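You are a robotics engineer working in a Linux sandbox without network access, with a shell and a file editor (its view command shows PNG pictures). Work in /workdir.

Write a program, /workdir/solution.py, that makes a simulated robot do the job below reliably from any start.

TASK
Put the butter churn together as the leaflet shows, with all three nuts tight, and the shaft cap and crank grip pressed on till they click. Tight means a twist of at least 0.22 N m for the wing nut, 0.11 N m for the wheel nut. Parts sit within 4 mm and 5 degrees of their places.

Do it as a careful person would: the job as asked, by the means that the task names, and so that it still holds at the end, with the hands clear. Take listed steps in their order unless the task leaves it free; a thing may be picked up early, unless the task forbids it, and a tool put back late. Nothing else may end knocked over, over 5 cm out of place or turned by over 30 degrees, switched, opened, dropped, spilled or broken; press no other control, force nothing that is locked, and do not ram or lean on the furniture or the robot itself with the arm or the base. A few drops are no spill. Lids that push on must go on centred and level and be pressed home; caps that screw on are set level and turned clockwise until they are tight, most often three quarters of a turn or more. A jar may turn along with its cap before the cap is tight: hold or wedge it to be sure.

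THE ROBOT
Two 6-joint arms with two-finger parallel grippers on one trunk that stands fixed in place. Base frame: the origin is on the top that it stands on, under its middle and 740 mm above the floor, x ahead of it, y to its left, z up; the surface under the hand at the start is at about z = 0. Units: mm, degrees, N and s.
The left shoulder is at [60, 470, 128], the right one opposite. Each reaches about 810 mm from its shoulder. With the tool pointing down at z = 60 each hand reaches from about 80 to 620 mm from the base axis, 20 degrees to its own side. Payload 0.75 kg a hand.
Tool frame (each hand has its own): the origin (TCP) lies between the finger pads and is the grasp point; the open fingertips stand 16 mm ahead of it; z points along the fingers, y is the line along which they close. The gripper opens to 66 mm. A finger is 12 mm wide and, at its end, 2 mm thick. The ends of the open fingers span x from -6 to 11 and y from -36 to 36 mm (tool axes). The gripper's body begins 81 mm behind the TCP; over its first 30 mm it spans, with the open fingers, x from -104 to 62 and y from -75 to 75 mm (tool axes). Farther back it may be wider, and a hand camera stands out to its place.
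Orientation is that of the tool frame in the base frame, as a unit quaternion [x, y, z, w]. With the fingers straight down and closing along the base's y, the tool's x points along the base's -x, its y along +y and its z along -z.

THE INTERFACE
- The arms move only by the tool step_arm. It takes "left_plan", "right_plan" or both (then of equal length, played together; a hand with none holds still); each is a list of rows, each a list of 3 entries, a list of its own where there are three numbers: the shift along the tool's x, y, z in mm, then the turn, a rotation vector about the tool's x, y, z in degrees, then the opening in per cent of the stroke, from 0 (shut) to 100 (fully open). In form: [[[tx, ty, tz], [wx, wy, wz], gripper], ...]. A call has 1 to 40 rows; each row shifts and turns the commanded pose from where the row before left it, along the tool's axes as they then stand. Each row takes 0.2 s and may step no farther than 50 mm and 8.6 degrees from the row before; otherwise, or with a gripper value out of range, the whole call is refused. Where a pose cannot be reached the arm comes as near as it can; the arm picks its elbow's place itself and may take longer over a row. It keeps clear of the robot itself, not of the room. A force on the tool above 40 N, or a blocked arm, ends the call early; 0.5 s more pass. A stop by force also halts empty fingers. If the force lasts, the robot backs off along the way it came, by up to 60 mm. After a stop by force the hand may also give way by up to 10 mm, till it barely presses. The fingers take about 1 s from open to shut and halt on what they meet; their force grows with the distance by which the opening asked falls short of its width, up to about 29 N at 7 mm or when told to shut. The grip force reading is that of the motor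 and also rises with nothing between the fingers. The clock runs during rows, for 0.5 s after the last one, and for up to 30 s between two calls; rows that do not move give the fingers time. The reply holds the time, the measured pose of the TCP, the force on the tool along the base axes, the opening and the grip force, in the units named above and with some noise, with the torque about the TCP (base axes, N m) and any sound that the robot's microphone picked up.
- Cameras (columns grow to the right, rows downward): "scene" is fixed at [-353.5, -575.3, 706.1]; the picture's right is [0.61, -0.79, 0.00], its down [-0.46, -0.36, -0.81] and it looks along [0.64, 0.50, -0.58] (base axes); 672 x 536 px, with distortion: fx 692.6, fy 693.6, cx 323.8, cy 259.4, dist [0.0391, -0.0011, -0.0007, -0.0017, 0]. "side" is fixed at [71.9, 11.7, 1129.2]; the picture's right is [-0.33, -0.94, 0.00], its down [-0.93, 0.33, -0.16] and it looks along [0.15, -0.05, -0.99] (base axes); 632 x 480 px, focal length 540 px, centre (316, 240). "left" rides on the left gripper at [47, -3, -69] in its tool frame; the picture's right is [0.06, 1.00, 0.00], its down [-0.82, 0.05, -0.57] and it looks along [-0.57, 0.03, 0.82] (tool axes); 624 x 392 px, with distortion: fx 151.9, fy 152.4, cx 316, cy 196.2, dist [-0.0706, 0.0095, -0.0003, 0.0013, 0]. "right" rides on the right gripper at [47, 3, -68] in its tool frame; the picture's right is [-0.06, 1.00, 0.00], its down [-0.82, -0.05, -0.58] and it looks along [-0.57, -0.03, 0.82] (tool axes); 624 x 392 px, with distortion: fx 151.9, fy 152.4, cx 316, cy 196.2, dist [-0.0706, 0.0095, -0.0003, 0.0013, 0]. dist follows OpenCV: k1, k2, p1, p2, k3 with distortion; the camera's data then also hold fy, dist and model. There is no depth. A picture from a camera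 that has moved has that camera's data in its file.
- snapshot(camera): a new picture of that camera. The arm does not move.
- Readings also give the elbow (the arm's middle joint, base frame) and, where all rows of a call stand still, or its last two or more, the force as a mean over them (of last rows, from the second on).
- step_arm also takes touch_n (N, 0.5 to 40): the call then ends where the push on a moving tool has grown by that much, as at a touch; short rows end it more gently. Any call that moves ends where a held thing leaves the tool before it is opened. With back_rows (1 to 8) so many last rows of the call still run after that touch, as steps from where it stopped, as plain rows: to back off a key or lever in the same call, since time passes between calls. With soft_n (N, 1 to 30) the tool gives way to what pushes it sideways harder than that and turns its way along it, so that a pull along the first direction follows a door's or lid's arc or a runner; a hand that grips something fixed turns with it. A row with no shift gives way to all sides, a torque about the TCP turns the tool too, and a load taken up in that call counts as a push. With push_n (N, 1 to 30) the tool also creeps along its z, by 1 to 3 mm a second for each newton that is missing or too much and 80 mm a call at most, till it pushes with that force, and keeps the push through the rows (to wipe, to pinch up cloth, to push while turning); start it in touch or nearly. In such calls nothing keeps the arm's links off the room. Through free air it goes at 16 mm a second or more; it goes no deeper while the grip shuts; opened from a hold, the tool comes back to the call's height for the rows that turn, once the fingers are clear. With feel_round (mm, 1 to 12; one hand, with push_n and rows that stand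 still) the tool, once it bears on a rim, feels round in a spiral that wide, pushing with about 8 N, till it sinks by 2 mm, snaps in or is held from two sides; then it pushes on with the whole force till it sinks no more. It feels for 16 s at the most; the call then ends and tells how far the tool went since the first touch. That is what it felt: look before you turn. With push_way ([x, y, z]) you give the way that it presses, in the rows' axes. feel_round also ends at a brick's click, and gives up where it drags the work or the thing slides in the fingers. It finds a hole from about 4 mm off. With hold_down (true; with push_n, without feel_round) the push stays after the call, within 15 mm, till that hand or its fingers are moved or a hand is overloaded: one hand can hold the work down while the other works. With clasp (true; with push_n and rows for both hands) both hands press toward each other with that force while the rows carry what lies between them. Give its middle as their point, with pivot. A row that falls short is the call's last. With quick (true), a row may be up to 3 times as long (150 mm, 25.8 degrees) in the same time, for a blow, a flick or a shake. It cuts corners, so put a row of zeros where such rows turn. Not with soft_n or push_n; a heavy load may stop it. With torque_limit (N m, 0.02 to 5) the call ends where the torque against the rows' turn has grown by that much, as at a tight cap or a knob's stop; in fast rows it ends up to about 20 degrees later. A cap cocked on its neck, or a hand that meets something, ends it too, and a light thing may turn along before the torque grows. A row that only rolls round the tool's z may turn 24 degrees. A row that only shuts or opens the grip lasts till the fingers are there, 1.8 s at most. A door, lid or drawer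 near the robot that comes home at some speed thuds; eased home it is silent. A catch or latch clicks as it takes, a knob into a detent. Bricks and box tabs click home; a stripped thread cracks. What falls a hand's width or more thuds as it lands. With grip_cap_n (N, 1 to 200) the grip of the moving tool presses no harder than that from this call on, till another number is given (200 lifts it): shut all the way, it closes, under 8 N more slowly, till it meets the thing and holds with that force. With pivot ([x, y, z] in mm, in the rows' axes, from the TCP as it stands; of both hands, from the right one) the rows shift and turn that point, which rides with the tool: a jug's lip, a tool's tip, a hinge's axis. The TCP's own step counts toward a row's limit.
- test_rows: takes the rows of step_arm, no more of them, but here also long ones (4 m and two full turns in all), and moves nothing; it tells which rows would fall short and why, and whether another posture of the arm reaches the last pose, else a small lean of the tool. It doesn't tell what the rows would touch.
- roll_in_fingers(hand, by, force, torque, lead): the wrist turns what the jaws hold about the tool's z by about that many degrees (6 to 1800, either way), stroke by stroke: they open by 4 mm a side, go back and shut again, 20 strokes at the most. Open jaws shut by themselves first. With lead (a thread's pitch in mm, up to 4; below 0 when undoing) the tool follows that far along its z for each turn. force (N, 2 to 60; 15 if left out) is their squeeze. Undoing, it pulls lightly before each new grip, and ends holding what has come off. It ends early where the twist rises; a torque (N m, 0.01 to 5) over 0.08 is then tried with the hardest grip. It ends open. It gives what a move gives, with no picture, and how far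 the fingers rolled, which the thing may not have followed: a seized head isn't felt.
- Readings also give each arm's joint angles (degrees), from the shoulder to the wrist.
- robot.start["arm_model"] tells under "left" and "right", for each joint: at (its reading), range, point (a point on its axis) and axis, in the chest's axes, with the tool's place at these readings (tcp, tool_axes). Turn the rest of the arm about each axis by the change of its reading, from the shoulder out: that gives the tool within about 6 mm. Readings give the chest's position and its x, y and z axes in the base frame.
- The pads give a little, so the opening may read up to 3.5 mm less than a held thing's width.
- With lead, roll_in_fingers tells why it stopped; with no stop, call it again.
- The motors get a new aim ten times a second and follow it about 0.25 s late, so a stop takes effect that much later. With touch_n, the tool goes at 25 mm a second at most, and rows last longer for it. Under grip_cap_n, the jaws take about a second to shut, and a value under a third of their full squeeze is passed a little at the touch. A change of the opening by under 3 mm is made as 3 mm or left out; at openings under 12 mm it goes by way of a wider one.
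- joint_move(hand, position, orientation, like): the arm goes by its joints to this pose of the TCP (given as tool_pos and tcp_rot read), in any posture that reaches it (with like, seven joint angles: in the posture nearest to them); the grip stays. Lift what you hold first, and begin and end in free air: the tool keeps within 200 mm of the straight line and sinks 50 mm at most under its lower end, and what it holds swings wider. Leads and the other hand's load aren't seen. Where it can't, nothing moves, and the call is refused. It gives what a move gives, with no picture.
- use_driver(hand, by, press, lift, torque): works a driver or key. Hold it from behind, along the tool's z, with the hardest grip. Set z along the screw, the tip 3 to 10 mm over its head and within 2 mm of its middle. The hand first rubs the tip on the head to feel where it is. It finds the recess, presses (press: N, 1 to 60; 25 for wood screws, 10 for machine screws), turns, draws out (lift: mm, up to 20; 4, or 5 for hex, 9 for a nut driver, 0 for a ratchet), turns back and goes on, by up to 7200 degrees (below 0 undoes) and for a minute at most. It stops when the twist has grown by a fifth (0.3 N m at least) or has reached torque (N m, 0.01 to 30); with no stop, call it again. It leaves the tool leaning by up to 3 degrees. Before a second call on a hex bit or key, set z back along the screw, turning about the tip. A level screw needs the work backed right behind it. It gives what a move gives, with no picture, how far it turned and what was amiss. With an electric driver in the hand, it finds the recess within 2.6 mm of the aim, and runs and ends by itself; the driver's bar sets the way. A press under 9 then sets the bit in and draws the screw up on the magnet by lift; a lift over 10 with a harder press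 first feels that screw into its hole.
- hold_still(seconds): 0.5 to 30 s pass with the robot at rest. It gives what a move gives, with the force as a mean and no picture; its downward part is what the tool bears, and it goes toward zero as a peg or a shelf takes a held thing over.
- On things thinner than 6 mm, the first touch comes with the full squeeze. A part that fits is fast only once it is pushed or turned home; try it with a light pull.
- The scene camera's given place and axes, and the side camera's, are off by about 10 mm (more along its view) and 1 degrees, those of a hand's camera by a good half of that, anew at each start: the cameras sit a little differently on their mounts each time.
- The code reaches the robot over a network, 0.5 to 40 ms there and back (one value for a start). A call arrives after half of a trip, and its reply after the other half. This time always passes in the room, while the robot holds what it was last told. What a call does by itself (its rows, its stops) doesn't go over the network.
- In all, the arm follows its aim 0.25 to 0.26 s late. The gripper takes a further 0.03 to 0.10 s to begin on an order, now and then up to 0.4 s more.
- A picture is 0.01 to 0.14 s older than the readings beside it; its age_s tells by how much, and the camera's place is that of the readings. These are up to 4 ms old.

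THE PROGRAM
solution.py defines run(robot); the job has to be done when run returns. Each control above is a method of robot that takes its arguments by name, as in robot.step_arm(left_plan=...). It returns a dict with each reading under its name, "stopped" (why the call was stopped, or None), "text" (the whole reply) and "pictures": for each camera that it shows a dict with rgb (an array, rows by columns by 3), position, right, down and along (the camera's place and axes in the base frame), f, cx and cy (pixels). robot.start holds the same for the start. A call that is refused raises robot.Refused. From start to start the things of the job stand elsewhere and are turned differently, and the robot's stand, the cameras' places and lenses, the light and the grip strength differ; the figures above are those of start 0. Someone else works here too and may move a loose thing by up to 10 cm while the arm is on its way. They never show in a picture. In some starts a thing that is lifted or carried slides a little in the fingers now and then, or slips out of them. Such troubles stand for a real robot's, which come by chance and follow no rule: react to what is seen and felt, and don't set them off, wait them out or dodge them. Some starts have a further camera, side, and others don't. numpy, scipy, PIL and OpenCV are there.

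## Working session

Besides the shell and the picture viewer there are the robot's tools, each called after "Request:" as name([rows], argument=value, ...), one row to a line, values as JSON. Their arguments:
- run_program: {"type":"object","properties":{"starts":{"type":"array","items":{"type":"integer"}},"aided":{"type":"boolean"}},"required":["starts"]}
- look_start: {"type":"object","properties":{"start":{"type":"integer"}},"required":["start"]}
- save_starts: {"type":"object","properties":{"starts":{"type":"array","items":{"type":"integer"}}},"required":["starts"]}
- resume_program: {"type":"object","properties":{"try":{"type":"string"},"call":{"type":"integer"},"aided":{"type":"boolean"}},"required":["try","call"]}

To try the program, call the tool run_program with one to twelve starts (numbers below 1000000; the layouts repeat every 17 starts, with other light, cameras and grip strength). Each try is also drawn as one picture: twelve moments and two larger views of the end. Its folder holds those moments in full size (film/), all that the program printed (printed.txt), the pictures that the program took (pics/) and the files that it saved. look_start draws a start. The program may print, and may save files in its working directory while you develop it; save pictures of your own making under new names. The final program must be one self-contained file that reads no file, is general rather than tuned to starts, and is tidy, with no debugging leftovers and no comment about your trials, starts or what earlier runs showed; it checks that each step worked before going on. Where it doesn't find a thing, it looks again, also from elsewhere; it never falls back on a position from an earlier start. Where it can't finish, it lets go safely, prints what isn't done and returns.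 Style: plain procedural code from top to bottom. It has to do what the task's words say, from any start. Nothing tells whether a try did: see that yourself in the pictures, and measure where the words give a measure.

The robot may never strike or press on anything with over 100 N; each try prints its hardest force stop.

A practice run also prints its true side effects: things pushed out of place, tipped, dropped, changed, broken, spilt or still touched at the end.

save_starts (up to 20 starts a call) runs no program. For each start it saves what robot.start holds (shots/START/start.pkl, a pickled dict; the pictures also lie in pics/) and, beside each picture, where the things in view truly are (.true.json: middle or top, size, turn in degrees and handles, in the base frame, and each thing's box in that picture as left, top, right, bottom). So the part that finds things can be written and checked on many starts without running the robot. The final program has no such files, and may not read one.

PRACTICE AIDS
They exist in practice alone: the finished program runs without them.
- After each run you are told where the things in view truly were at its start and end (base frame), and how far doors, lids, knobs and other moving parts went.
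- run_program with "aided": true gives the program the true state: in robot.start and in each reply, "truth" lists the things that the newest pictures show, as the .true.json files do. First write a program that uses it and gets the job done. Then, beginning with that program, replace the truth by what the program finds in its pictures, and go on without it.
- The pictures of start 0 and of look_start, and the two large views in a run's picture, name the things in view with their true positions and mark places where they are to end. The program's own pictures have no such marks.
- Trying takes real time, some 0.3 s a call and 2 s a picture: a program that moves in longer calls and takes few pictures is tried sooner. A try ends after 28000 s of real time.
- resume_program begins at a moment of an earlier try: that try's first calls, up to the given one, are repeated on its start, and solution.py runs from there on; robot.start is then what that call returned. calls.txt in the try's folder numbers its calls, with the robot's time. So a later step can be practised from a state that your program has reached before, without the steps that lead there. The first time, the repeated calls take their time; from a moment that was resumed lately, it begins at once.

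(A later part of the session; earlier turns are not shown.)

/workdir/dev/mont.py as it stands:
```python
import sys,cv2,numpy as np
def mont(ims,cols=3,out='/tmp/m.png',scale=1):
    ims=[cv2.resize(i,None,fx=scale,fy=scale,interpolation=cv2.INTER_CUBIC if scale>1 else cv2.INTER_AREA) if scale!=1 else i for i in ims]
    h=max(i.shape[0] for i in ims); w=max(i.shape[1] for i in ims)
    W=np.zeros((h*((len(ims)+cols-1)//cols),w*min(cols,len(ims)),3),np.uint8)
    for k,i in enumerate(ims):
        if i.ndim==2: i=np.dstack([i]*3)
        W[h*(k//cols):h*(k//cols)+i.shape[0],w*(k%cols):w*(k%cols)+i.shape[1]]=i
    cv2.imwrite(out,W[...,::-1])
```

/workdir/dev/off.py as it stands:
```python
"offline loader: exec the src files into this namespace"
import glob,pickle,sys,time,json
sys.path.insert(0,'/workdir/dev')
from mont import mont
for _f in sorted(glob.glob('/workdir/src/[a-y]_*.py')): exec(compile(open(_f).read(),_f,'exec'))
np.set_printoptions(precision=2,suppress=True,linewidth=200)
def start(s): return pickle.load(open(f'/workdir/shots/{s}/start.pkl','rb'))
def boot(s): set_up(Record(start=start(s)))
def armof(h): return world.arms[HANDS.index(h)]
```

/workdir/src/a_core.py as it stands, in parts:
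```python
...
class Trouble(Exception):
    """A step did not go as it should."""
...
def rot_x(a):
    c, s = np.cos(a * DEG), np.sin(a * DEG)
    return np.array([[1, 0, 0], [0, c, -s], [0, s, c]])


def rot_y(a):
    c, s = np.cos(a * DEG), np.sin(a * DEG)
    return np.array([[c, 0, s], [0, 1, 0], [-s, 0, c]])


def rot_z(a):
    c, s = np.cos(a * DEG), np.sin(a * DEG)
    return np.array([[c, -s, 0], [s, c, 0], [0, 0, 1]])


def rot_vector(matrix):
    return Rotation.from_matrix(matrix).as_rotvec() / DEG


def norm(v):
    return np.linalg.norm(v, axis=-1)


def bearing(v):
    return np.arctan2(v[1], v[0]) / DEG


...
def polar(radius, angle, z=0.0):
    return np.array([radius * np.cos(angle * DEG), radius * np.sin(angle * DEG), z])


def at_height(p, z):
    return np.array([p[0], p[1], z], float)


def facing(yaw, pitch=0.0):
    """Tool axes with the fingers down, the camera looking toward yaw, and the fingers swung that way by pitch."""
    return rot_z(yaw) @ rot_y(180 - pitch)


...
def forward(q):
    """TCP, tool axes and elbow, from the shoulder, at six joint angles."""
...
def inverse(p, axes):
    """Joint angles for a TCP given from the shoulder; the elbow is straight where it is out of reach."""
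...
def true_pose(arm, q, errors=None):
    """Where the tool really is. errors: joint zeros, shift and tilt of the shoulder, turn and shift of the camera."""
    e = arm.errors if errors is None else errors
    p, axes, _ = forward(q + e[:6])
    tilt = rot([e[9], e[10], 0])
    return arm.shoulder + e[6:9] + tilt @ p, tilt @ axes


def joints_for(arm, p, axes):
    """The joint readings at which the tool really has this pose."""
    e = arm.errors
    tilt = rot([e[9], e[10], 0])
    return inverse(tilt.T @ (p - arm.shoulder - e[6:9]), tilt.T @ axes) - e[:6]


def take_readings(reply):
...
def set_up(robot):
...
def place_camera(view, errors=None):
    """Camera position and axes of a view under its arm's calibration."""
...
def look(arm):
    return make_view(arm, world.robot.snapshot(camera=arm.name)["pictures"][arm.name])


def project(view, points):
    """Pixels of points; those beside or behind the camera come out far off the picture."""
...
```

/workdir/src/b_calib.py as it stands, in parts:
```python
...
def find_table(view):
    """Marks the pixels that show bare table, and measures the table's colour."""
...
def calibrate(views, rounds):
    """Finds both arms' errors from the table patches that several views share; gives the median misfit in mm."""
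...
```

View /tmp/m.png

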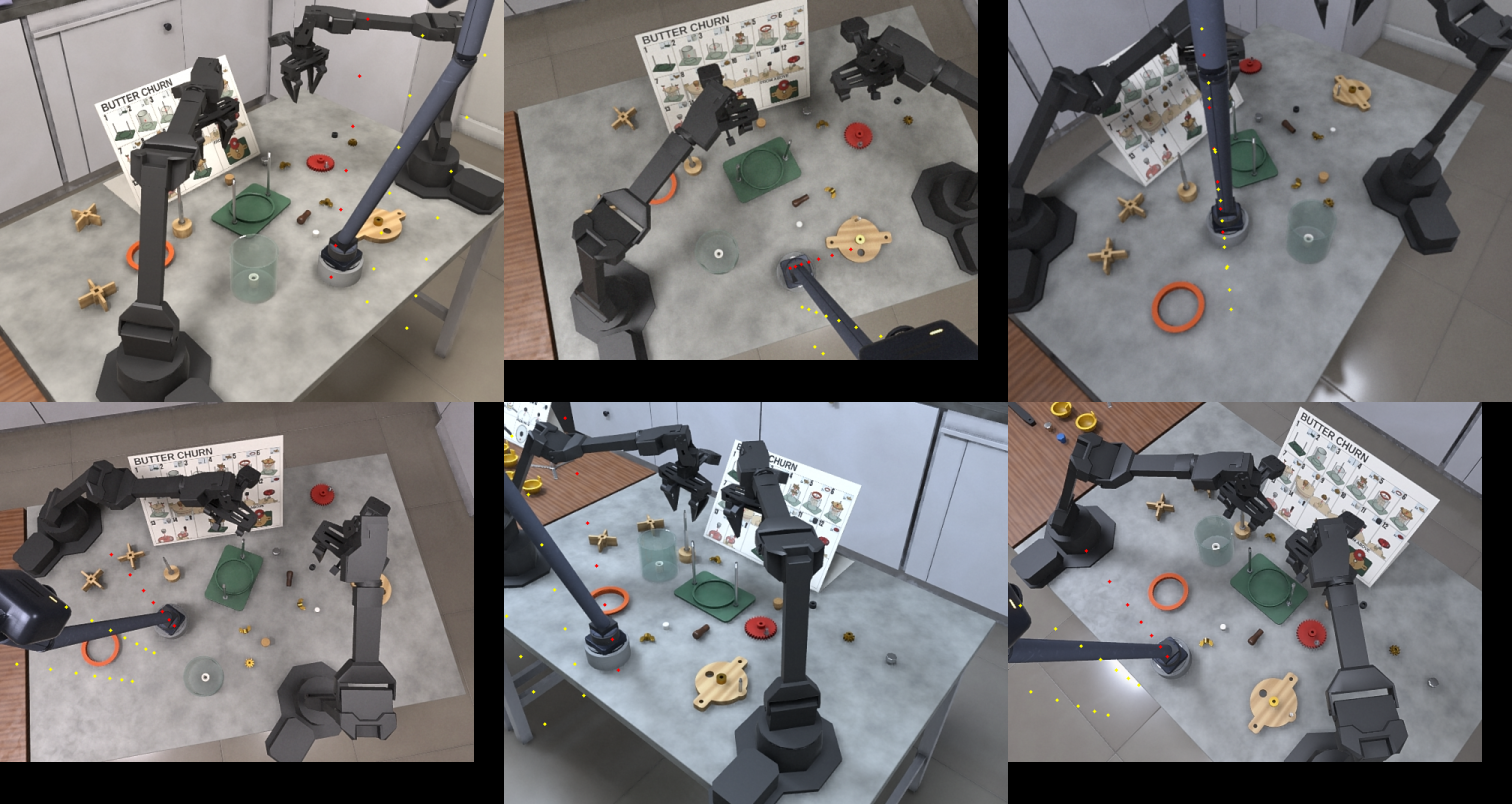

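```bash
cd /workdir; cat > src/c_motion.py <<'E'
# ---------------------------------------------------------------- keeping clear

def rod(a, b, radius, spacing=None):
    """Balls (x, y, z, radius) along a line."""
    a, b = np.array(a, float), np.array(b, float)
    steps = int(norm(b - a) / (spacing or max(radius, 6))) + 2
    return np.c_[np.linspace(a, b, steps), np.full(steps, radius)]


def hoop(radius, z, thickness, centre=(0, 0)):
    """Balls round a level circle."""
    a = np.linspace(0, 2 * np.pi, int(2 * np.pi * radius / max(1.3 * thickness, 7)) + 3)[:-1]
    return np.c_[centre[0] + radius * np.cos(a), centre[1] + radius * np.sin(a), 0 * a + z, 0 * a + thickness]


def moved(balls, p, axes):
    return np.c_[balls[:, :3] @ axes.T + p, balls[:, 3]]


TRUNK = np.vstack([rod((-10, 0, 60), (-175, 0, 570), 34), hoop(30, 20, 28, (-10, 0)), hoop(20, 65, 28, (-10, 0))])


def arm_balls(arm):
    elbow = arm.shoulder + forward(arm.q)[2]
    wrist = arm.p - WRIST * arm.axes[:, 2]
    hand = np.vstack([rod((-70, 0, -115), (25, 0, -105), 50), rod((0, -45, -95), (0, 45, -95), 42),
                      rod((0, -30, 0), (0, 30, 0), 20), rod((0, -35, -45), (0, 35, -45), 32)])
    return np.vstack([rod(arm.shoulder, elbow, 50), rod(elbow, wrist, 45), rod(wrist, wrist + 90 * arm.axes[:, 2], 45),
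                      moved(hand, arm.p, arm.axes)])


def obstacles(arm, but=()):
    """Everything that this arm must not touch, as balls."""
    balls = [TRUNK, world.leaflet_balls] + [arm_balls(other) for other in world.arms if other is not arm]
    for other in world.arms:
        foot = other.shoulder[:2]
        balls += [hoop(85, -5, 25, foot), hoop(40, 45, 40, foot), rod((*foot, 80), (*foot, 140), 60)]
    for part in world.parts:
        if part.found and all(part is not other for other in (*but, *(a.held for a in world.arms))):
            balls.append(moved(part.shape.balls, part.p, part.axes))
    return np.vstack(balls)


def box_gap(points, low, high):
    d = np.maximum(np.array(low) - points, points - np.array(high))
    return norm(np.maximum(d, 0)) + np.minimum(d.max(1), 0)


def line_gap(points, a, b):
    t = np.clip((points - a) @ (b - a) / ((b - a) @ (b - a)), 0, 1)
    return norm(points - a - t[:, None] * (b - a))


def hand_gap(local, opening):
    """Distance of points, given in tool axes, from the hand."""
    x, y, z = local.T
    back = np.clip(16 - z, 0, 97)
    sides = np.c_[(abs(x) - 6 - 0.25 * back), np.maximum(opening / 2 - abs(y), 0.92 * (abs(y) - opening / 2 - 3 - 0.42 * back)),
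                  np.maximum(z - 16, -81 - z)]
    fingers = norm(np.maximum(sides, 0)) + np.minimum(sides.max(1), 0)
    return np.minimum.reduce([fingers, box_gap(local, (-35, -75, -115), (35, 75, -81)),
                              box_gap(local, (-106, -40, -160), (35, 40, -81)),
                              box_gap(local, (30, -16, -110), (66, 16, -52)),
                              box_gap(local, (-45, -45, -235), (45, 45, -110))])


def clearance(arm, q, balls, opening=None, load=None):
    """The least distance of arm, hand and load (balls in tool axes) from the obstacles; of the hand's body from the table."""
    p, axes = true_pose(arm, q)
    elbow, wrist = arm.shoulder + forward(q)[2], p - WRIST * axes[:, 2]
    tall = balls[(balls[:, 2] > 150) & (norm(balls[:, :2] - arm.shoulder[:2]) > 100)]
    links = np.minimum(line_gap(tall[:, :3], arm.shoulder, elbow) - 50, line_gap(tall[:, :3], elbow, wrist) - 42) - tall[:, 3]
    near = balls[norm(balls[:, :3] - (p + wrist) / 2) < 300]
    local = (near[:, :3] - p) @ axes
    corners = np.array([[35, 75, -81], [35, -75, -81], [-35, 75, -81], [-35, -75, -81], [-106, 40, -81], [-106, -40, -81],
                        [66, 16, -52], [66, -16, -52]])
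    gaps = [links, hand_gap(local, arm.grip if opening is None else opening) - near[:, 3], corners @ axes[2] + p[2]]
    if load is not None:
        gaps.append((norm(local[:, None] - load[:, :3]) - near[:, 3:] - load[:, 3]).ravel())
    return np.concatenate(gaps).min()


def within_reach(arm, p, axes, stretch=596):
    q = joints_for(arm, p, axes)
    return (230 < norm(p - WRIST * axes[:, 2] - arm.shoulder) < stretch
            and (q > JOINT_LOW).all() and (q < JOINT_HIGH).all())


def load_balls(arm):
    return None if arm.held is None else moved(arm.held.shape.balls, arm.held.in_hand, arm.held.in_hand_axes)


# ---------------------------------------------------------------- moving

STIFFNESS = np.array([43, 265, 227, 10, 37, 10.4]) * DEG
SLACK = np.array([0.25, 0.45, 0.45, 0.25, 0.2, 0.3])


def sag(q):
    """How far the joints hang from their aims under the arm's weight."""
    p, axes, elbow = forward(q)
    out = polar(1, q[0])
    return np.array([0, 0.0019 * (p - 100 * axes[:, 2]) @ out, 0.0016 * (p - 100 * axes[:, 2] - elbow) @ out, 0, 0, 0])


def percent(opening):
    return float(np.clip(opening / 0.66, 0, 100))


def rows_through(arm, aims, step=40.0):
    """Rows that take the arm's aim through these joint angles."""
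    rows, last = [], arm.aim
    p0, axes0, _ = forward(last)
    for aim in aims:
        p1, axes1, _ = forward(aim)
        count = max(norm(p1 - p0) / step, norm(rot_vector(axes0.T @ axes1)) / 7.5, abs(aim - last).max() / 9)
        count = max(int(np.ceil(count * 1.1 - 0.1)), 1)
        for q in np.linspace(last, aim, count + 1)[1:]:
            p1, axes1, _ = forward(q)
            rows.append([(axes0.T @ (p1 - p0)).tolist(), rot_vector(axes0.T @ axes1).tolist(), percent(arm.grip)])
            p0, axes0 = p1, axes1
        last = aim
    return rows


def drive(arm, aims, step=40.0, still=0, **options):
    """Takes the arm's aim through these joint angles; gives the reason if it was stopped."""
    rows = rows_through(arm, aims, step) + [[[0, 0, 0], [0, 0, 0], percent(arm.grip)]] * still
    for first in range(0, len(rows), 40):
        take_readings(world.robot.step_arm(**{arm.name + "_plan": rows[first:first + 40]}, **options))
        if world.reply["stopped"]:
            arm.aim = arm.q.copy()
            return world.reply["stopped"]
    if len(aims):
        arm.aim = np.array(aims[-1])
    return None


def reset_aim(arm):
    """Makes the arm's aim known again, where it stands in free air."""
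    aim = arm.q - sag(arm.q)
    p, axes, _ = forward(aim)
    take_readings(world.robot.joint_move(hand=arm.name, position=(p + arm.shoulder).tolist(),
                                         orientation=Rotation.from_matrix(axes).as_quat().tolist(),
                                         like=world.reply[arm.name + "_joint angles"]))
    arm.aim = aim


def set_fingers(arm, opening, **options):
    arm.grip = opening
    return drive(arm, [], still=2, **options)


def line_of(arm, p0, axes0, p1, axes1, spacing=15.0):
    """Joint angles along a straight line of the tool."""
    turn = rot_vector(axes0.T @ axes1)
    count = int(max(norm(p1 - p0) / spacing, norm(turn) / 7)) + 1
    return [joints_for(arm, p0 + t * (p1 - p0), axes0 @ rot(t * turn)) for t in np.linspace(0, 1, count + 1)[1:]]


def follow(arm, path, step=40.0, still=1, **options):
    """Moves the arm through these joint angles, with its sag and its joints' friction allowed for."""
    aims, last = [], arm.q
    for q in path:
        aims.append(q - sag(q) + SLACK * np.clip((q - last) / 0.15, -1, 1))
        last = q
    return drive(arm, aims, step, still, **options)


def raised(arm, q, z):
    """The way from a pose straight up to height z, drawn in toward the shoulder where the reach ends."""
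    p, axes = true_pose(arm, q)
    path = []
    for level in np.linspace(p[2], z, int(max(z - p[2], 0) / 35) + 2)[1:] if z > p[2] + 1 else ():
        wrist = at_height(p, level) - WRIST * axes[:, 2] - arm.shoulder
        room = np.sqrt(max(592 ** 2 - wrist[2] ** 2, 1))
        path.append(joints_for(arm, at_height(p, level) - polar(max(norm(wrist[:2]) - room, 0), bearing(wrist)), axes))
    return path


def route(arm, start, goal, margin=14):
    """The lowest clear way between two sets of joint angles, or None."""
    balls, load = obstacles(arm), load_balls(arm)
    ends = [(true_pose(arm, q)[0], clearance(arm, q, balls, load=load)) for q in (start, goal)]
    lowest = min(p[2] for p, _ in ends)

    def clear(q):
        p, axes = true_pose(arm, q)
        need = min([margin] + [gap - 2.5 + 0.1 * norm(p - end) for end, gap in ends])
        bottom = p[2] - 22 if load is None else min(p[2] - 22, (load[:, :3] @ axes[2] - load[:, 3]).min() + p[2])
        return (clearance(arm, q, balls, load=load) > need and (q > JOINT_LOW - 4).all() and (q < JOINT_HIGH + 4).all()
                and (bottom > 18 or min(norm((p - end)[:2]) for end, _ in ends) < 8))

    for drawn_in in (False, True):
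        for z in (0, *np.arange(lowest + 30, 400, 35)):
            corners = [start] + raised(arm, start, z)
            down = raised(arm, goal, z)[::-1] + [goal]
            if drawn_in:
                tucked = inverse(polar(270, 0, max(z, 200) - arm.shoulder[2]), facing(0))
                corners += [np.r_[corners[-1][0], tucked[1:5], corners[-1][5]], np.r_[down[0][0], tucked[1:5], down[0][5]]]
            corners += down
            path = []
            for a, b in zip(corners, corners[1:]):
                count = int(max(norm(forward(a)[0] - forward(b)[0]) / 34, abs(a - b).max() / 6)) + 1
                path += list(np.linspace(a, b, count + 1)[1:])
            if all(clear(q) for q in path[::2]) and all(clear(q) for q in path[1::2]):
                return path
    return None


def travel(arm, p, axes):
    """Goes to a pose round the obstacles."""
    goal = joints_for(arm, p, axes)
    path = route(arm, arm.q, goal) or route(arm, arm.q, goal, margin=7)
    if path is None:
        raise Trouble("no clear way for the %s arm" % arm.name)
    stopped = follow(arm, path, 45)
    if stopped:
        raise Trouble(stopped)


E
cat > dev/log.py <<'E'
import pickle
LOG=[]
def keep(tag,**k):
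    k['tag']=tag; k['reply']={a:b for a,b in world.reply.items() if a!='pictures'}; LOG.append(k)
def keepview(tag,v,**k):
    keep(tag,view={a:(b.name if a=='arm' else b) for a,b in vars(v).items() if a in('arm','q','rgb','matrix','dist','opening')},errors=v.arm.errors.copy(),**k)
def dump(): pickle.dump(dict(log=LOG,start={k:v for k,v in world.robot.start.items()}),open('log.pkl','wb'))
np.set_printoptions(precision=2,suppress=True,linewidth=200)
E
cat > dev/main_close.py <<'E'
def truth_parts():
    world.parts=[]
    for t in world.robot.start['truth']:
        n=t['name']; c=np.array(t['centre']); top=t['foot_top_z'][1]; r=max(t['size'][:2] if not t['tilt'] else t['size'])/2
        if n=='churn base': b=np.vstack([rod((s*75,0,0),(s*75,0,145),6) for s in(1,-1)]+[rod((-90,y,5),(90,y,5),10) for y in range(-60,61,20)])
        elif n=='churn shaft': b=np.vstack([rod((0,0,0),(0,0,158),8),hoop(12,15,14)])
        elif n=='churn lid': b=np.vstack([hoop(k,15,12) for k in(5,20,35,50)]+[rod((-80,0,10),(80,0,10),14)]+[rod((0,s*48,0),(0,s*48,50),7) for s in(1,-1)])
        else: b=np.vstack([hoop(k,z,5) for z in np.arange(top-5,0,-10) for k in ([r-5] if n=='churn jar' else np.arange(r-5,0,-8))])
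        if n=='churn lid': c=c*1.0
        world.parts.append(Record(name=n,found=True,p=at_height(c,0),axes=rot_z(t['yaw']),shape=Record(balls=b),c=c,r=r,top=top))
def run(robot):
    set_up(robot); truth_parts()
    sh=[p for p in world.parts if p.name=='churn shaft'][0].p
    x0=sh[0]+110
    world.leaflet_balls=np.vstack([rod((x0+0.5*z+10,-220,z),(x0+0.5*z+10,280,z),20) for z in range(0,301,25)])
    L,R=world.arms; rng=np.random.default_rng(0); V=[]
    park=lambda a:travel(a,at_height(a.shoulder+polar(250,0),260),facing(0))
    for a in world.arms: reset_aim(a)
    park(R)
    for a in world.arms:
        s=1 if a is L else -1
        for k in range(16):
            for _ in range(200):
                az=-s*rng.uniform(-5,75); p=at_height(a.shoulder+polar(rng.uniform(260,520),az),rng.uniform(130,260))
                ax=rot_z(az)@rot_x(rng.uniform(-20,20)*(k%3==0))@rot_z(-az)@facing(az*.5+rng.uniform(-90,90),rng.uniform(-15,15)*(k%2))
                if within_reach(a,p,ax) and clearance(a,joints_for(a,p,ax),obstacles(a))>35: break
            travel(a,p,ax); v=look(a); find_table(v); V.append(v); keepview('cal',v,aim=a.aim)
        park(a)
    print(calibrate(V,((16,1),(10,2),(4,4))),L.errors,R.errors)
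    seen=set()
    for a in world.arms:
      for part in world.parts:
        if (part.p[1]>0)!=(a is L) or (part.name in seen and part.name!='wing nut'): continue
        seen.add(part.name)
        targets=[(part.c,95+1.0*max(part.r-15,0),7)]
        if part.name=='churn shaft': targets=[(at_height(part.c,135),90,5),(at_height(part.c,50),120,4)]
        if part.name=='churn base': targets=[(at_height(part.c,10),230,5),(at_height(part.c,135)+part.axes[:,0]*75*np.sign(part.axes[1,0]*part.p[1]),85,3)]
        for c,dist,n in targets:
            C=[]; balls=obstacles(a)
            for _ in range(2500):
                yaw=rng.uniform(-180,180); ax=facing(yaw,rng.uniform(-15,50)); off=rng.uniform(0,35)
                d=ax@rot_y(-35+off)@UP; p=c-d*dist*rng.uniform(.85,1.15)-ax@a.mount
                if p[2]<28 or not within_reach(a,p,ax): continue
                if clearance(a,joints_for(a,p,ax),balls)>9: C.append((d,p,ax))
                if len(C)>250: break
            if not C: print('none',part.name); continue
            D=np.array([x[0] for x in C]); pick=[D[:,2].argmin()]
            while len(pick)<n: pick.append((D@D[pick].T).max(1).argmin())
            for i in sorted(pick,key=lambda i:joints_for(a,*C[i][1:])[5]):
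                try: travel(a,*C[i][1:])
                except Trouble as e: print(part.name,e); continue
                drive(a,[],still=2); v=look(a); keepview(part.name,v,c=c,aim=a.aim,truth=robot.snapshot(camera=a.name)['truth'] if i==pick[0] else None)
      park(a)
    for yaw,pit in((0,0),(90,0),(180,0)):
        travel(L,np.array([260,70,230.]),facing(yaw-90+(5 if yaw==0 else 0)-0,0) if yaw<180 else facing(-170,0))
        for g in (66,20):
            set_fingers(L,g)
            for p in ([250,-50,215.],):
                travel(R,np.array(p),facing(90,40)); keepview('hand',look(R),other=(L.p,L.axes,L.opening))
        park(R)
    dump()
E
cat > build.sh <<'E'
#!/bin/bash
# build.sh [dev main files...]  -> solution.py
cd /workdir
if [ $# -eq 0 ]; then cat src/*.py > solution.py; else cat src/[a-y]_*.py dev/log.py "$@" > solution.py; fi
python3 -c "import ast;ast.parse(open('solution.py').read())"
E
chmod +x build.sh; ./build.sh dev/main_close.py
```

```text
(no output)
```

Request:
run_program(starts=[5,9], aided=true)

```text
start 5: the program ran to its end; ended at 923 s after 454 calls; force stops 0; side effects: none; picture: runs/007_start5/film.png
truly, at the start (base frame, mm): churn base middle [290.0, 0.0, 74.0], turned -81.0 degrees; churn jar middle [99.0, 176.0, 56.0], turned -91.0 degrees; churn shaft middle [350.0, 180.0, 83.0], turned -90.0 degrees; churn paddle middle [301.0, 447.0, 15.0], turned 84.0 degrees; churn paddle middle [543.0, 333.0, 15.0], turned -63.0 degrees; seal ring middle [329.0, 291.0, 7.0], turned 174.0 degrees; churn lid middle [35.0, -187.0, 28.0], turned -101.0 degrees; small pinion middle [312.0, -444.0, 8.0], turned 159.0 degrees; spacer bush middle [377.0, -438.0, 6.0], turned -175.0 degrees; crank wheel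 middle [308.0, -291.0, 14.0], turned 164.0 degrees; cork stopper middle [418.0, -37.0, 13.0], turned -137.0 degrees; wing nut middle [369.0, -204.0, 8.0], turned -95.0 degrees; wing nut middle [175.0, -162.0, 8.0], turned -156.0 degrees; shaft cap middle [115.0, -50.0, 8.0], turned 108.0 degrees; wheel nut middle [416.0, -173.0, 11.0], turned -54.0 degrees; crank grip middle [175.0, -74.0, 10.0], turned -76.0 degrees
truly, at the end (base frame, mm): churn base middle [290.0, 0.0, 74.0], turned -81.0 degrees; churn jar middle [99.0, 176.0, 56.0], turned -91.0 degrees; churn shaft middle [350.0, 180.0, 83.0], turned -90.0 degrees; churn paddle middle [301.0, 447.0, 15.0], turned 84.0 degrees; churn paddle middle [543.0, 333.0, 15.0], turned -63.0 degrees; seal ring middle [329.0, 291.0, 7.0], turned 174.0 degrees; churn lid middle [35.0, -187.0, 28.0], turned -101.0 degrees; small pinion middle [312.0, -444.0, 8.0], turned 159.0 degrees; spacer bush middle [377.0, -438.0, 6.0], turned -175.0 degrees; crank wheel middle [308.0, -291.0, 14.0], turned 164.0 degrees; cork stopper middle [418.0, -37.0, 13.0], turned -137.0 degrees; wing nut middle [369.0, -204.0, 8.0], turned -95.0 degrees; wing nut middle [175.0, -162.0, 8.0], turned -156.0 degrees; shaft cap middle [115.0, -50.0, 8.0], turned 108.0 degrees; wheel nut middle [416.0, -173.0, 11.0], turned -54.0 degrees; crank grip middle [175.0, -74.0, 10.0], turned -76.0 degrees
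0.9140622367177573 [ 0.35  0.18  0.25 -0.44 -1.34 -0.48  0.02 -0.84  0.67 -0.03 -0.19 -0.42 -0.19 -0.01  1.44  0.44 -2.56] [ 0.42  0.25 -0.24 -0.74 -2.04 -2.7  -0.02  0.84 -0.68 -0.06 -0.16 -0.47 -0.2  -0.04  1.79  2.58  1.47]

start 9: the program ran to its end; ended at 901 s after 454 calls; force stops 0; side effects: none; picture: runs/007_start9/film.png
truly, at the start (base frame, mm): churn base middle [330.0, 13.0, 74.0], turned -93.0 degrees; churn jar middle [329.0, 239.0, 56.0], turned -6.0 degrees; churn shaft middle [450.0, 180.0, 83.0], turned -90.0 degrees; churn paddle middle [545.0, 288.0, 15.0], turned -66.0 degrees; churn paddle middle [499.0, 448.0, 15.0], turned 19.0 degrees; seal ring middle [338.0, 422.0, 7.0], turned 133.0 degrees; churn lid middle [302.0, -211.0, 28.0], turned -90.0 degrees; small pinion middle [418.0, -346.0, 8.0], turned 45.0 degrees; spacer bush middle [430.0, -228.0, 6.0], turned 157.0 degrees; crank wheel middle [609.0, -457.0, 14.0], turned 40.0 degrees; cork stopper middle [221.0, 174.0, 13.0], turned 16.0 degrees; wing nut middle [448.0, -28.0, 8.0], turned 122.0 degrees; wing nut middle [511.0, -425.0, 8.0], turned 8.0 degrees; shaft cap middle [200.0, 292.0, 8.0], turned -69.0 degrees; wheel nut middle [593.0, -309.0, 11.0], turned -77.0 degrees; crank grip middle [130.0, -68.0, 10.0], turned 177.0 degrees
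truly, at the end (base frame, mm): churn base middle [330.0, 13.0, 74.0], turned -93.0 degrees; churn jar middle [329.0, 239.0, 56.0], turned -6.0 degrees; churn shaft middle [450.0, 180.0, 83.0], turned -90.0 degrees; churn paddle middle [545.0, 288.0, 15.0], turned -66.0 degrees; churn paddle middle [499.0, 448.0, 15.0], turned 19.0 degrees; seal ring middle [338.0, 422.0, 7.0], turned 133.0 degrees; churn lid middle [302.0, -211.0, 28.0], turned -90.0 degrees; small pinion middle [418.0, -346.0, 8.0], turned 45.0 degrees; spacer bush middle [430.0, -228.0, 6.0], turned 157.0 degrees; crank wheel middle [609.0, -457.0, 14.0], turned 40.0 degrees; cork stopper middle [221.0, 174.0, 13.0], turned 16.0 degrees; wing nut middle [448.0, -28.0, 8.0], turned 122.0 degrees; wing nut middle [511.0, -425.0, 8.0], turned 8.0 degrees; shaft cap middle [200.0, 292.0, 8.0], turned -69.0 degrees; wheel nut middle [593.0, -309.0, 11.0], turned -77.0 degrees; crank grip middle [130.0, -68.0, 10.0], turned 177.0 degrees
0.8894576504850774 [-1.57 -0.43 -0.11  4.43 -0.46 -4.65 -0.03 -2.26 -1.36  0.34  0.45 -0.3  -0.02 -0.05  6.44 -3.86  1.65] [ 0.56  0.03  0.15 -2.55  0.23  0.98  0.03  2.26  0.32 -0.07  0.02  1.01 -0.71  0.    6.35  5.17 -5.86]
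```

```bash
cd /workdir; cat >> dev/off.py <<'E'
def load(path):
    d=pickle.load(open(f'/workdir/runs/{path}/log.pkl','rb')); set_up(Record(start=d['start']))
    for e in d['log']:
        if 'view' in e:
            v=Record(**e['view']); v.arm=armof(v.arm); v.arm.errors=e['errors']; place_camera(v); e['v']=v
    return d
def virt(v,c,half=30,n=300,up=UP):
    "virtual pinhole view looking at c; +-half mm at c"
    d=np.array(c,float)-v.eye; d/=norm(d)
    if abs(d@up)>0.97: up=-v.frame[:,1]*-1
    r=np.cross(d,up); r/=norm(r); dn=np.cross(d,r)
    g=np.linspace(-half,half,n); P=c+g[None,:,None]*r+g[:,None,None]*dn
    uv=project(v,P).astype('f4'); im=cv2.remap(v.rgb,uv,None,cv2.INTER_CUBIC)
    def to(X):
        X=np.array(X,float)-v.eye; t=norm(np.array(c)-v.eye)/(X@d)
        return np.stack([(X@r*t+half)/(2*half)*(n-1),(X@dn*t+half)/(2*half)*(n-1)],-1)
    return im,to
def gam(im,g=0.75): return (255*(im/255.)**g).astype('u1')
E
cat > dev/t4.py <<'E'
from off import *
d=load(sys.argv[1]); I=[]
for spec in sys.argv[2:]:
    name,half=spec.split(':')
    E=[e for e in d['log'] if e['tag'].endswith(name)][:7]
    for e in E: I.append(gam(virt(e['v'],e['c'],float(half),250)[0]))
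    I+=[I[0]*0]*(7-len(E))
mont(I,7)
E
python3 dev/t4.py 007_start9 "wing nut:26" pinion:20 bush:15 cap:15 "wheel nut:20" stopper:22 grip:30
```

```text
(no output)
```

View /tmp/m.png

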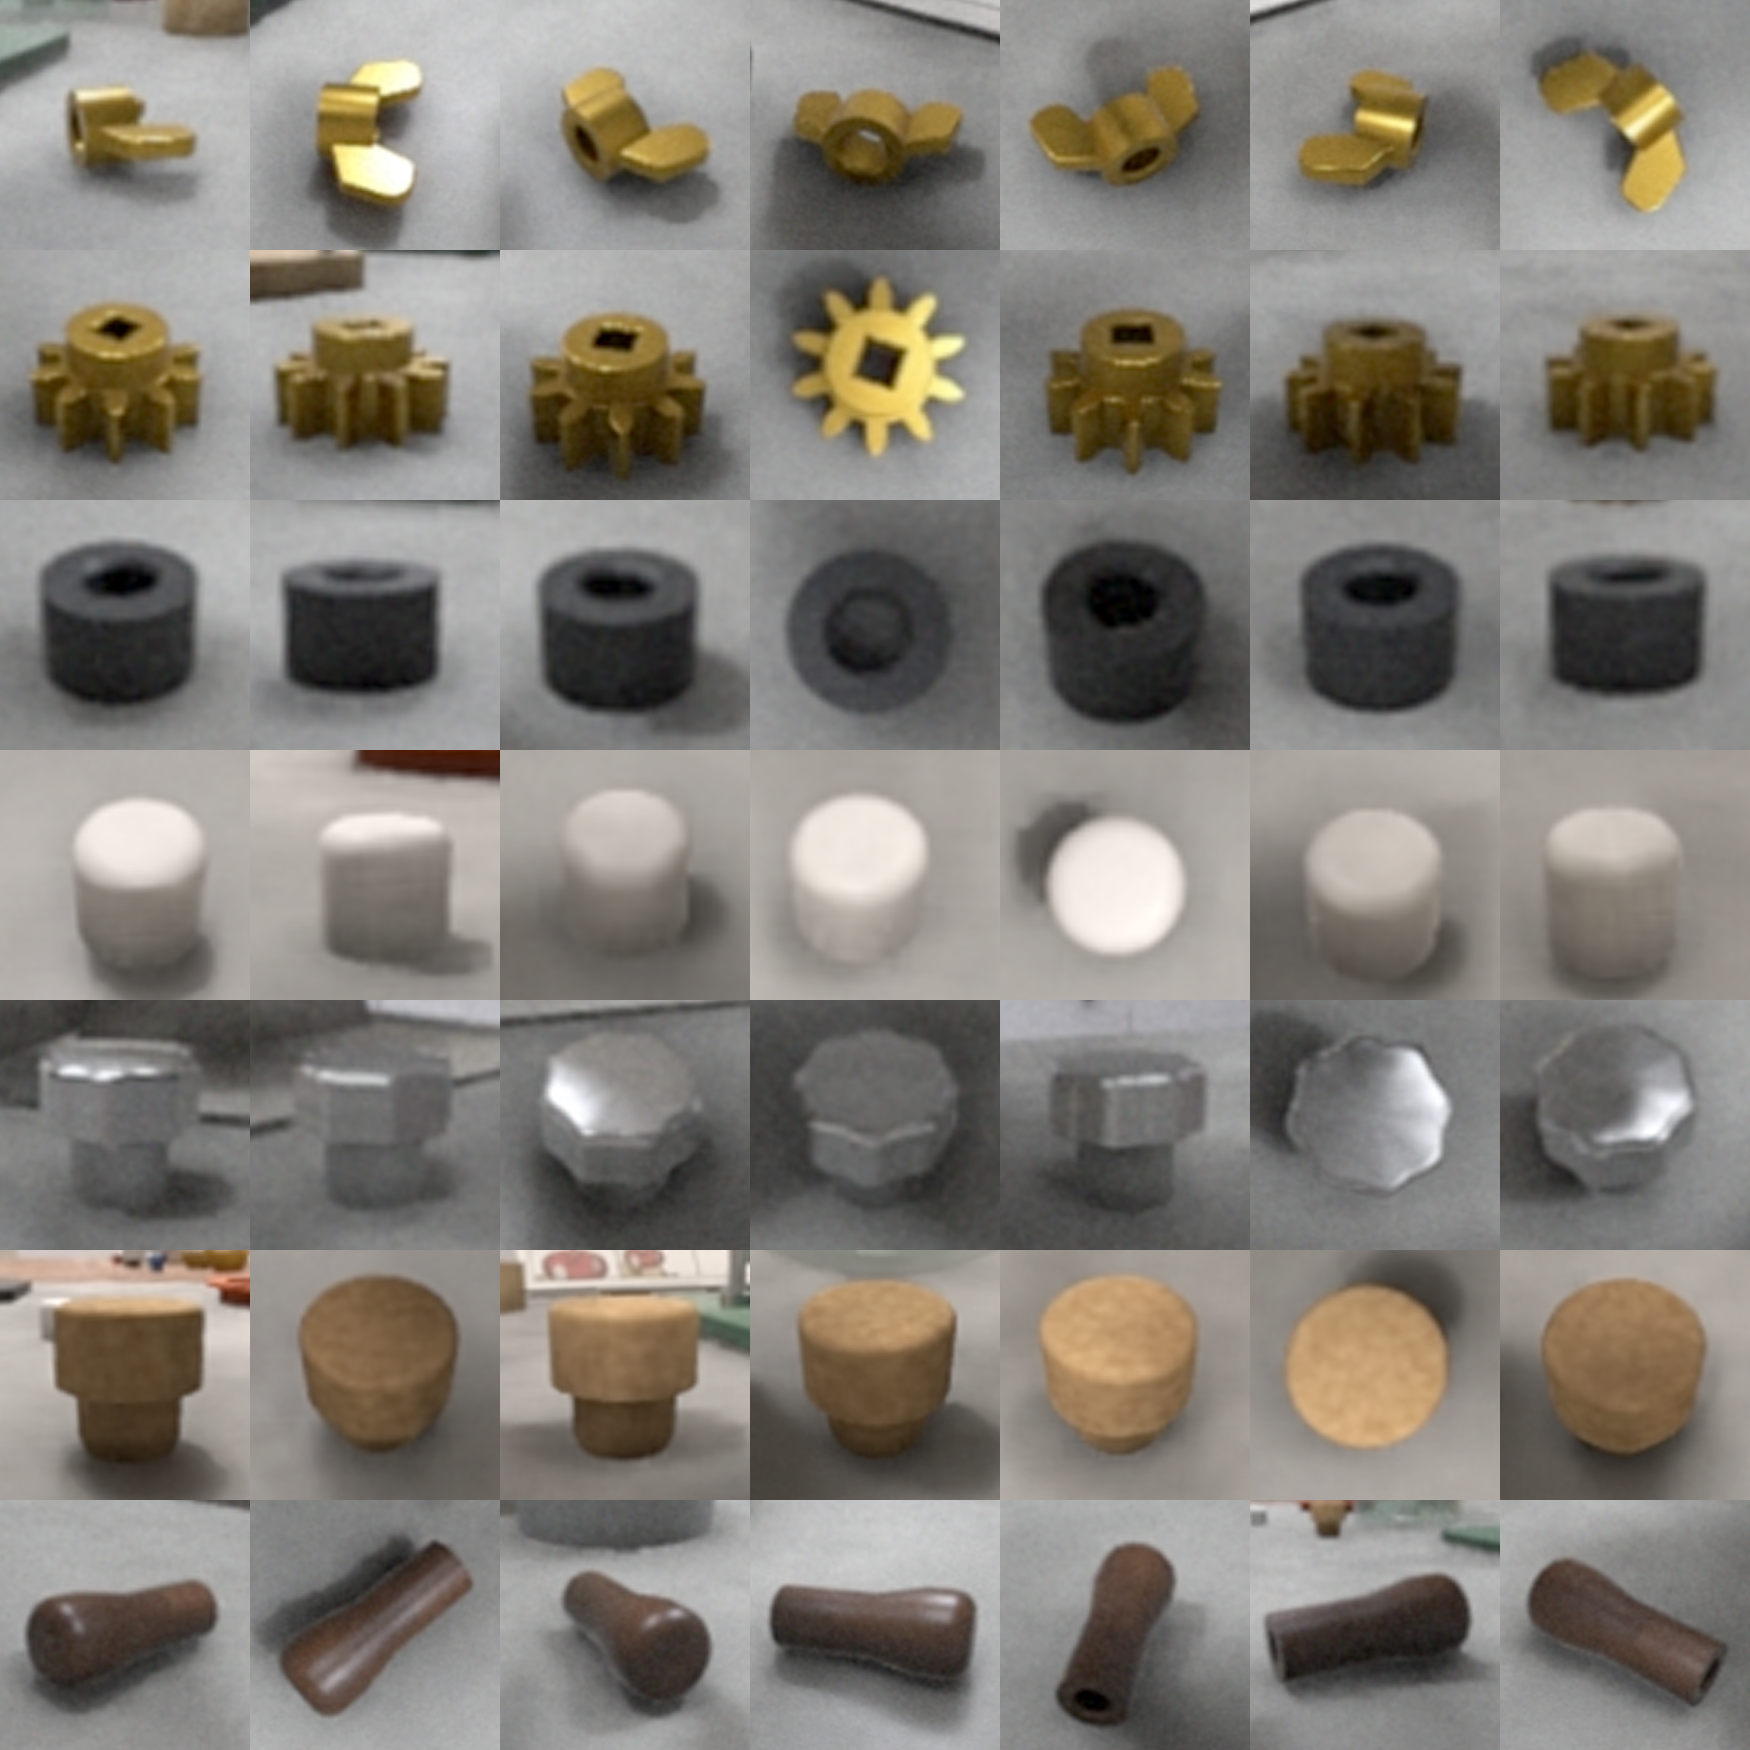

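```bash
cd /workdir; cat > dev/t4.py <<'E'
from off import *
d=load(sys.argv[1]); I=[]; n=int(sys.argv[2]); cols=int(sys.argv[3])
for spec in sys.argv[4:]:
    name,half,ks=spec.split(':')
    E=[e for e in d['log'] if e['tag'].endswith(name)]
    E=[E[int(k)] for k in ks] if ks.isdigit() else sorted(E,key=lambda e:(e['v'].eye-e['c'])[2]/norm(e['v'].eye-e['c']))
    if ks=='e': E=[E[0],E[1],E[len(E)//2],E[-1]]
    for e in E: I.append(gam(virt(e['v'],e['c'],float(half),n)[0]))
mont(I,cols)
E
python3 dev/t4.py 007_start5 400 4 paddle:50:e ring:62:e lid:90:e wheel:48:e
```

```text
(no output)
```

View /tmp/m.png

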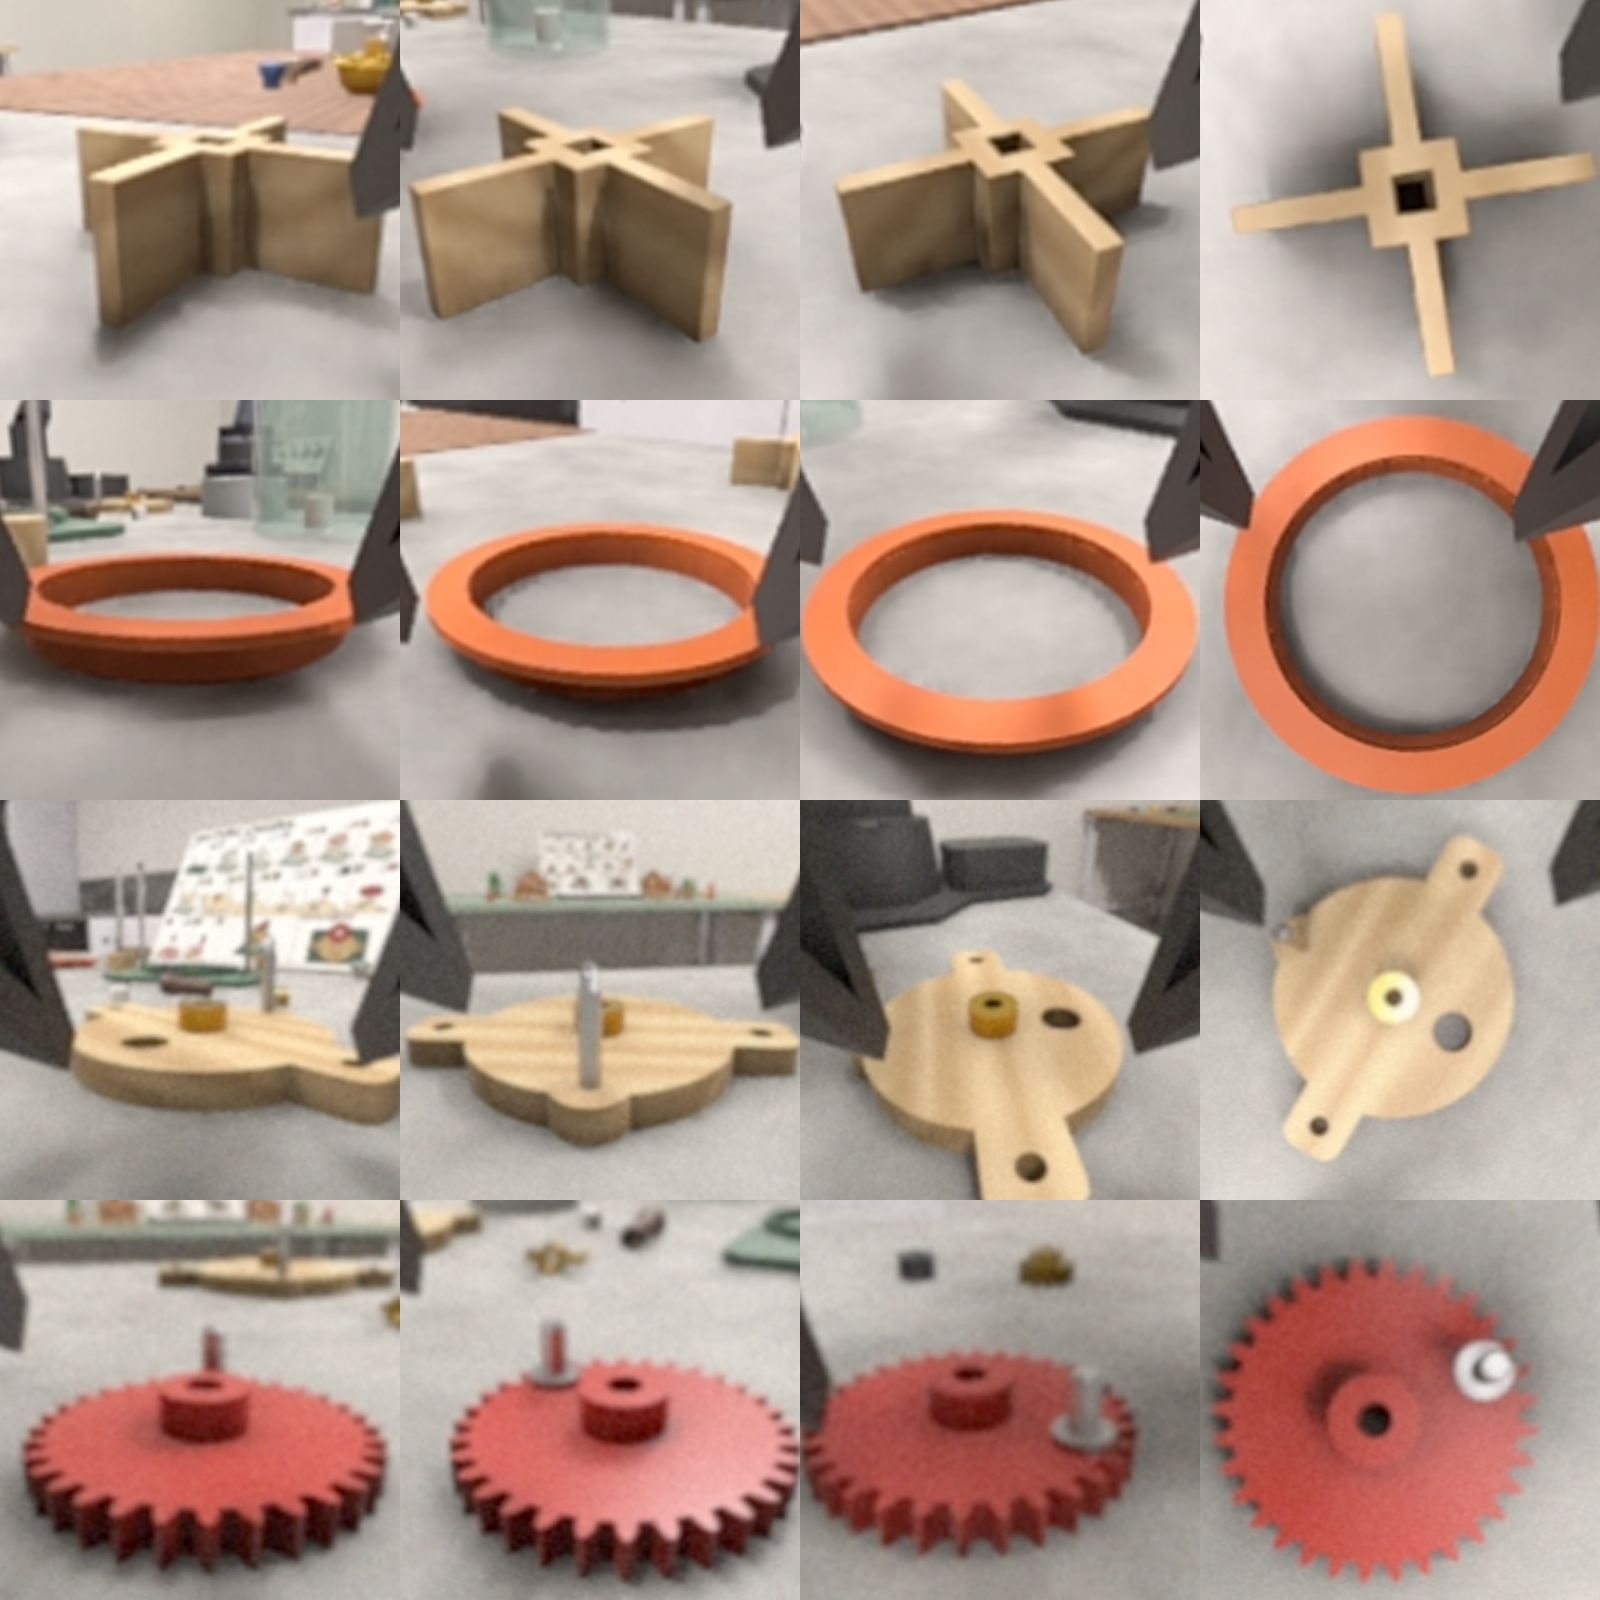

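```bash
cd /workdir; cat > dev/t5.py <<'E'
from off import *
d=load('007_start5'); I=[]
def el(e): return (e['v'].eye-e['c'])[2]/norm(e['v'].eye-e['c'])
for name,z,half,ks in(('shaft',135,36,(0,1,2,4)),('shaft',50,60,(0,1)),('base',135,22,(0,1)),('base',10,105,(0,4)),('jar',56,80,(0,6))):
    E=sorted([e for e in d['log'] if e['tag'].endswith(name) and e['c'][2]==z],key=el)
    for k in ks: I.append(gam(virt(E[k]['v'],E[k]['c'],half,400)[0]))
E=[e for e in d['log'] if e['tag']=='hand']
for k in (0,2,3,4):
    e=E[k]; I.append(gam(virt(e['v'],e['other'][0]+[0,0,45],90,400)[0],0.5))
mont(I,4)
E
python3 dev/t5.py
```

```text
(no output)
```

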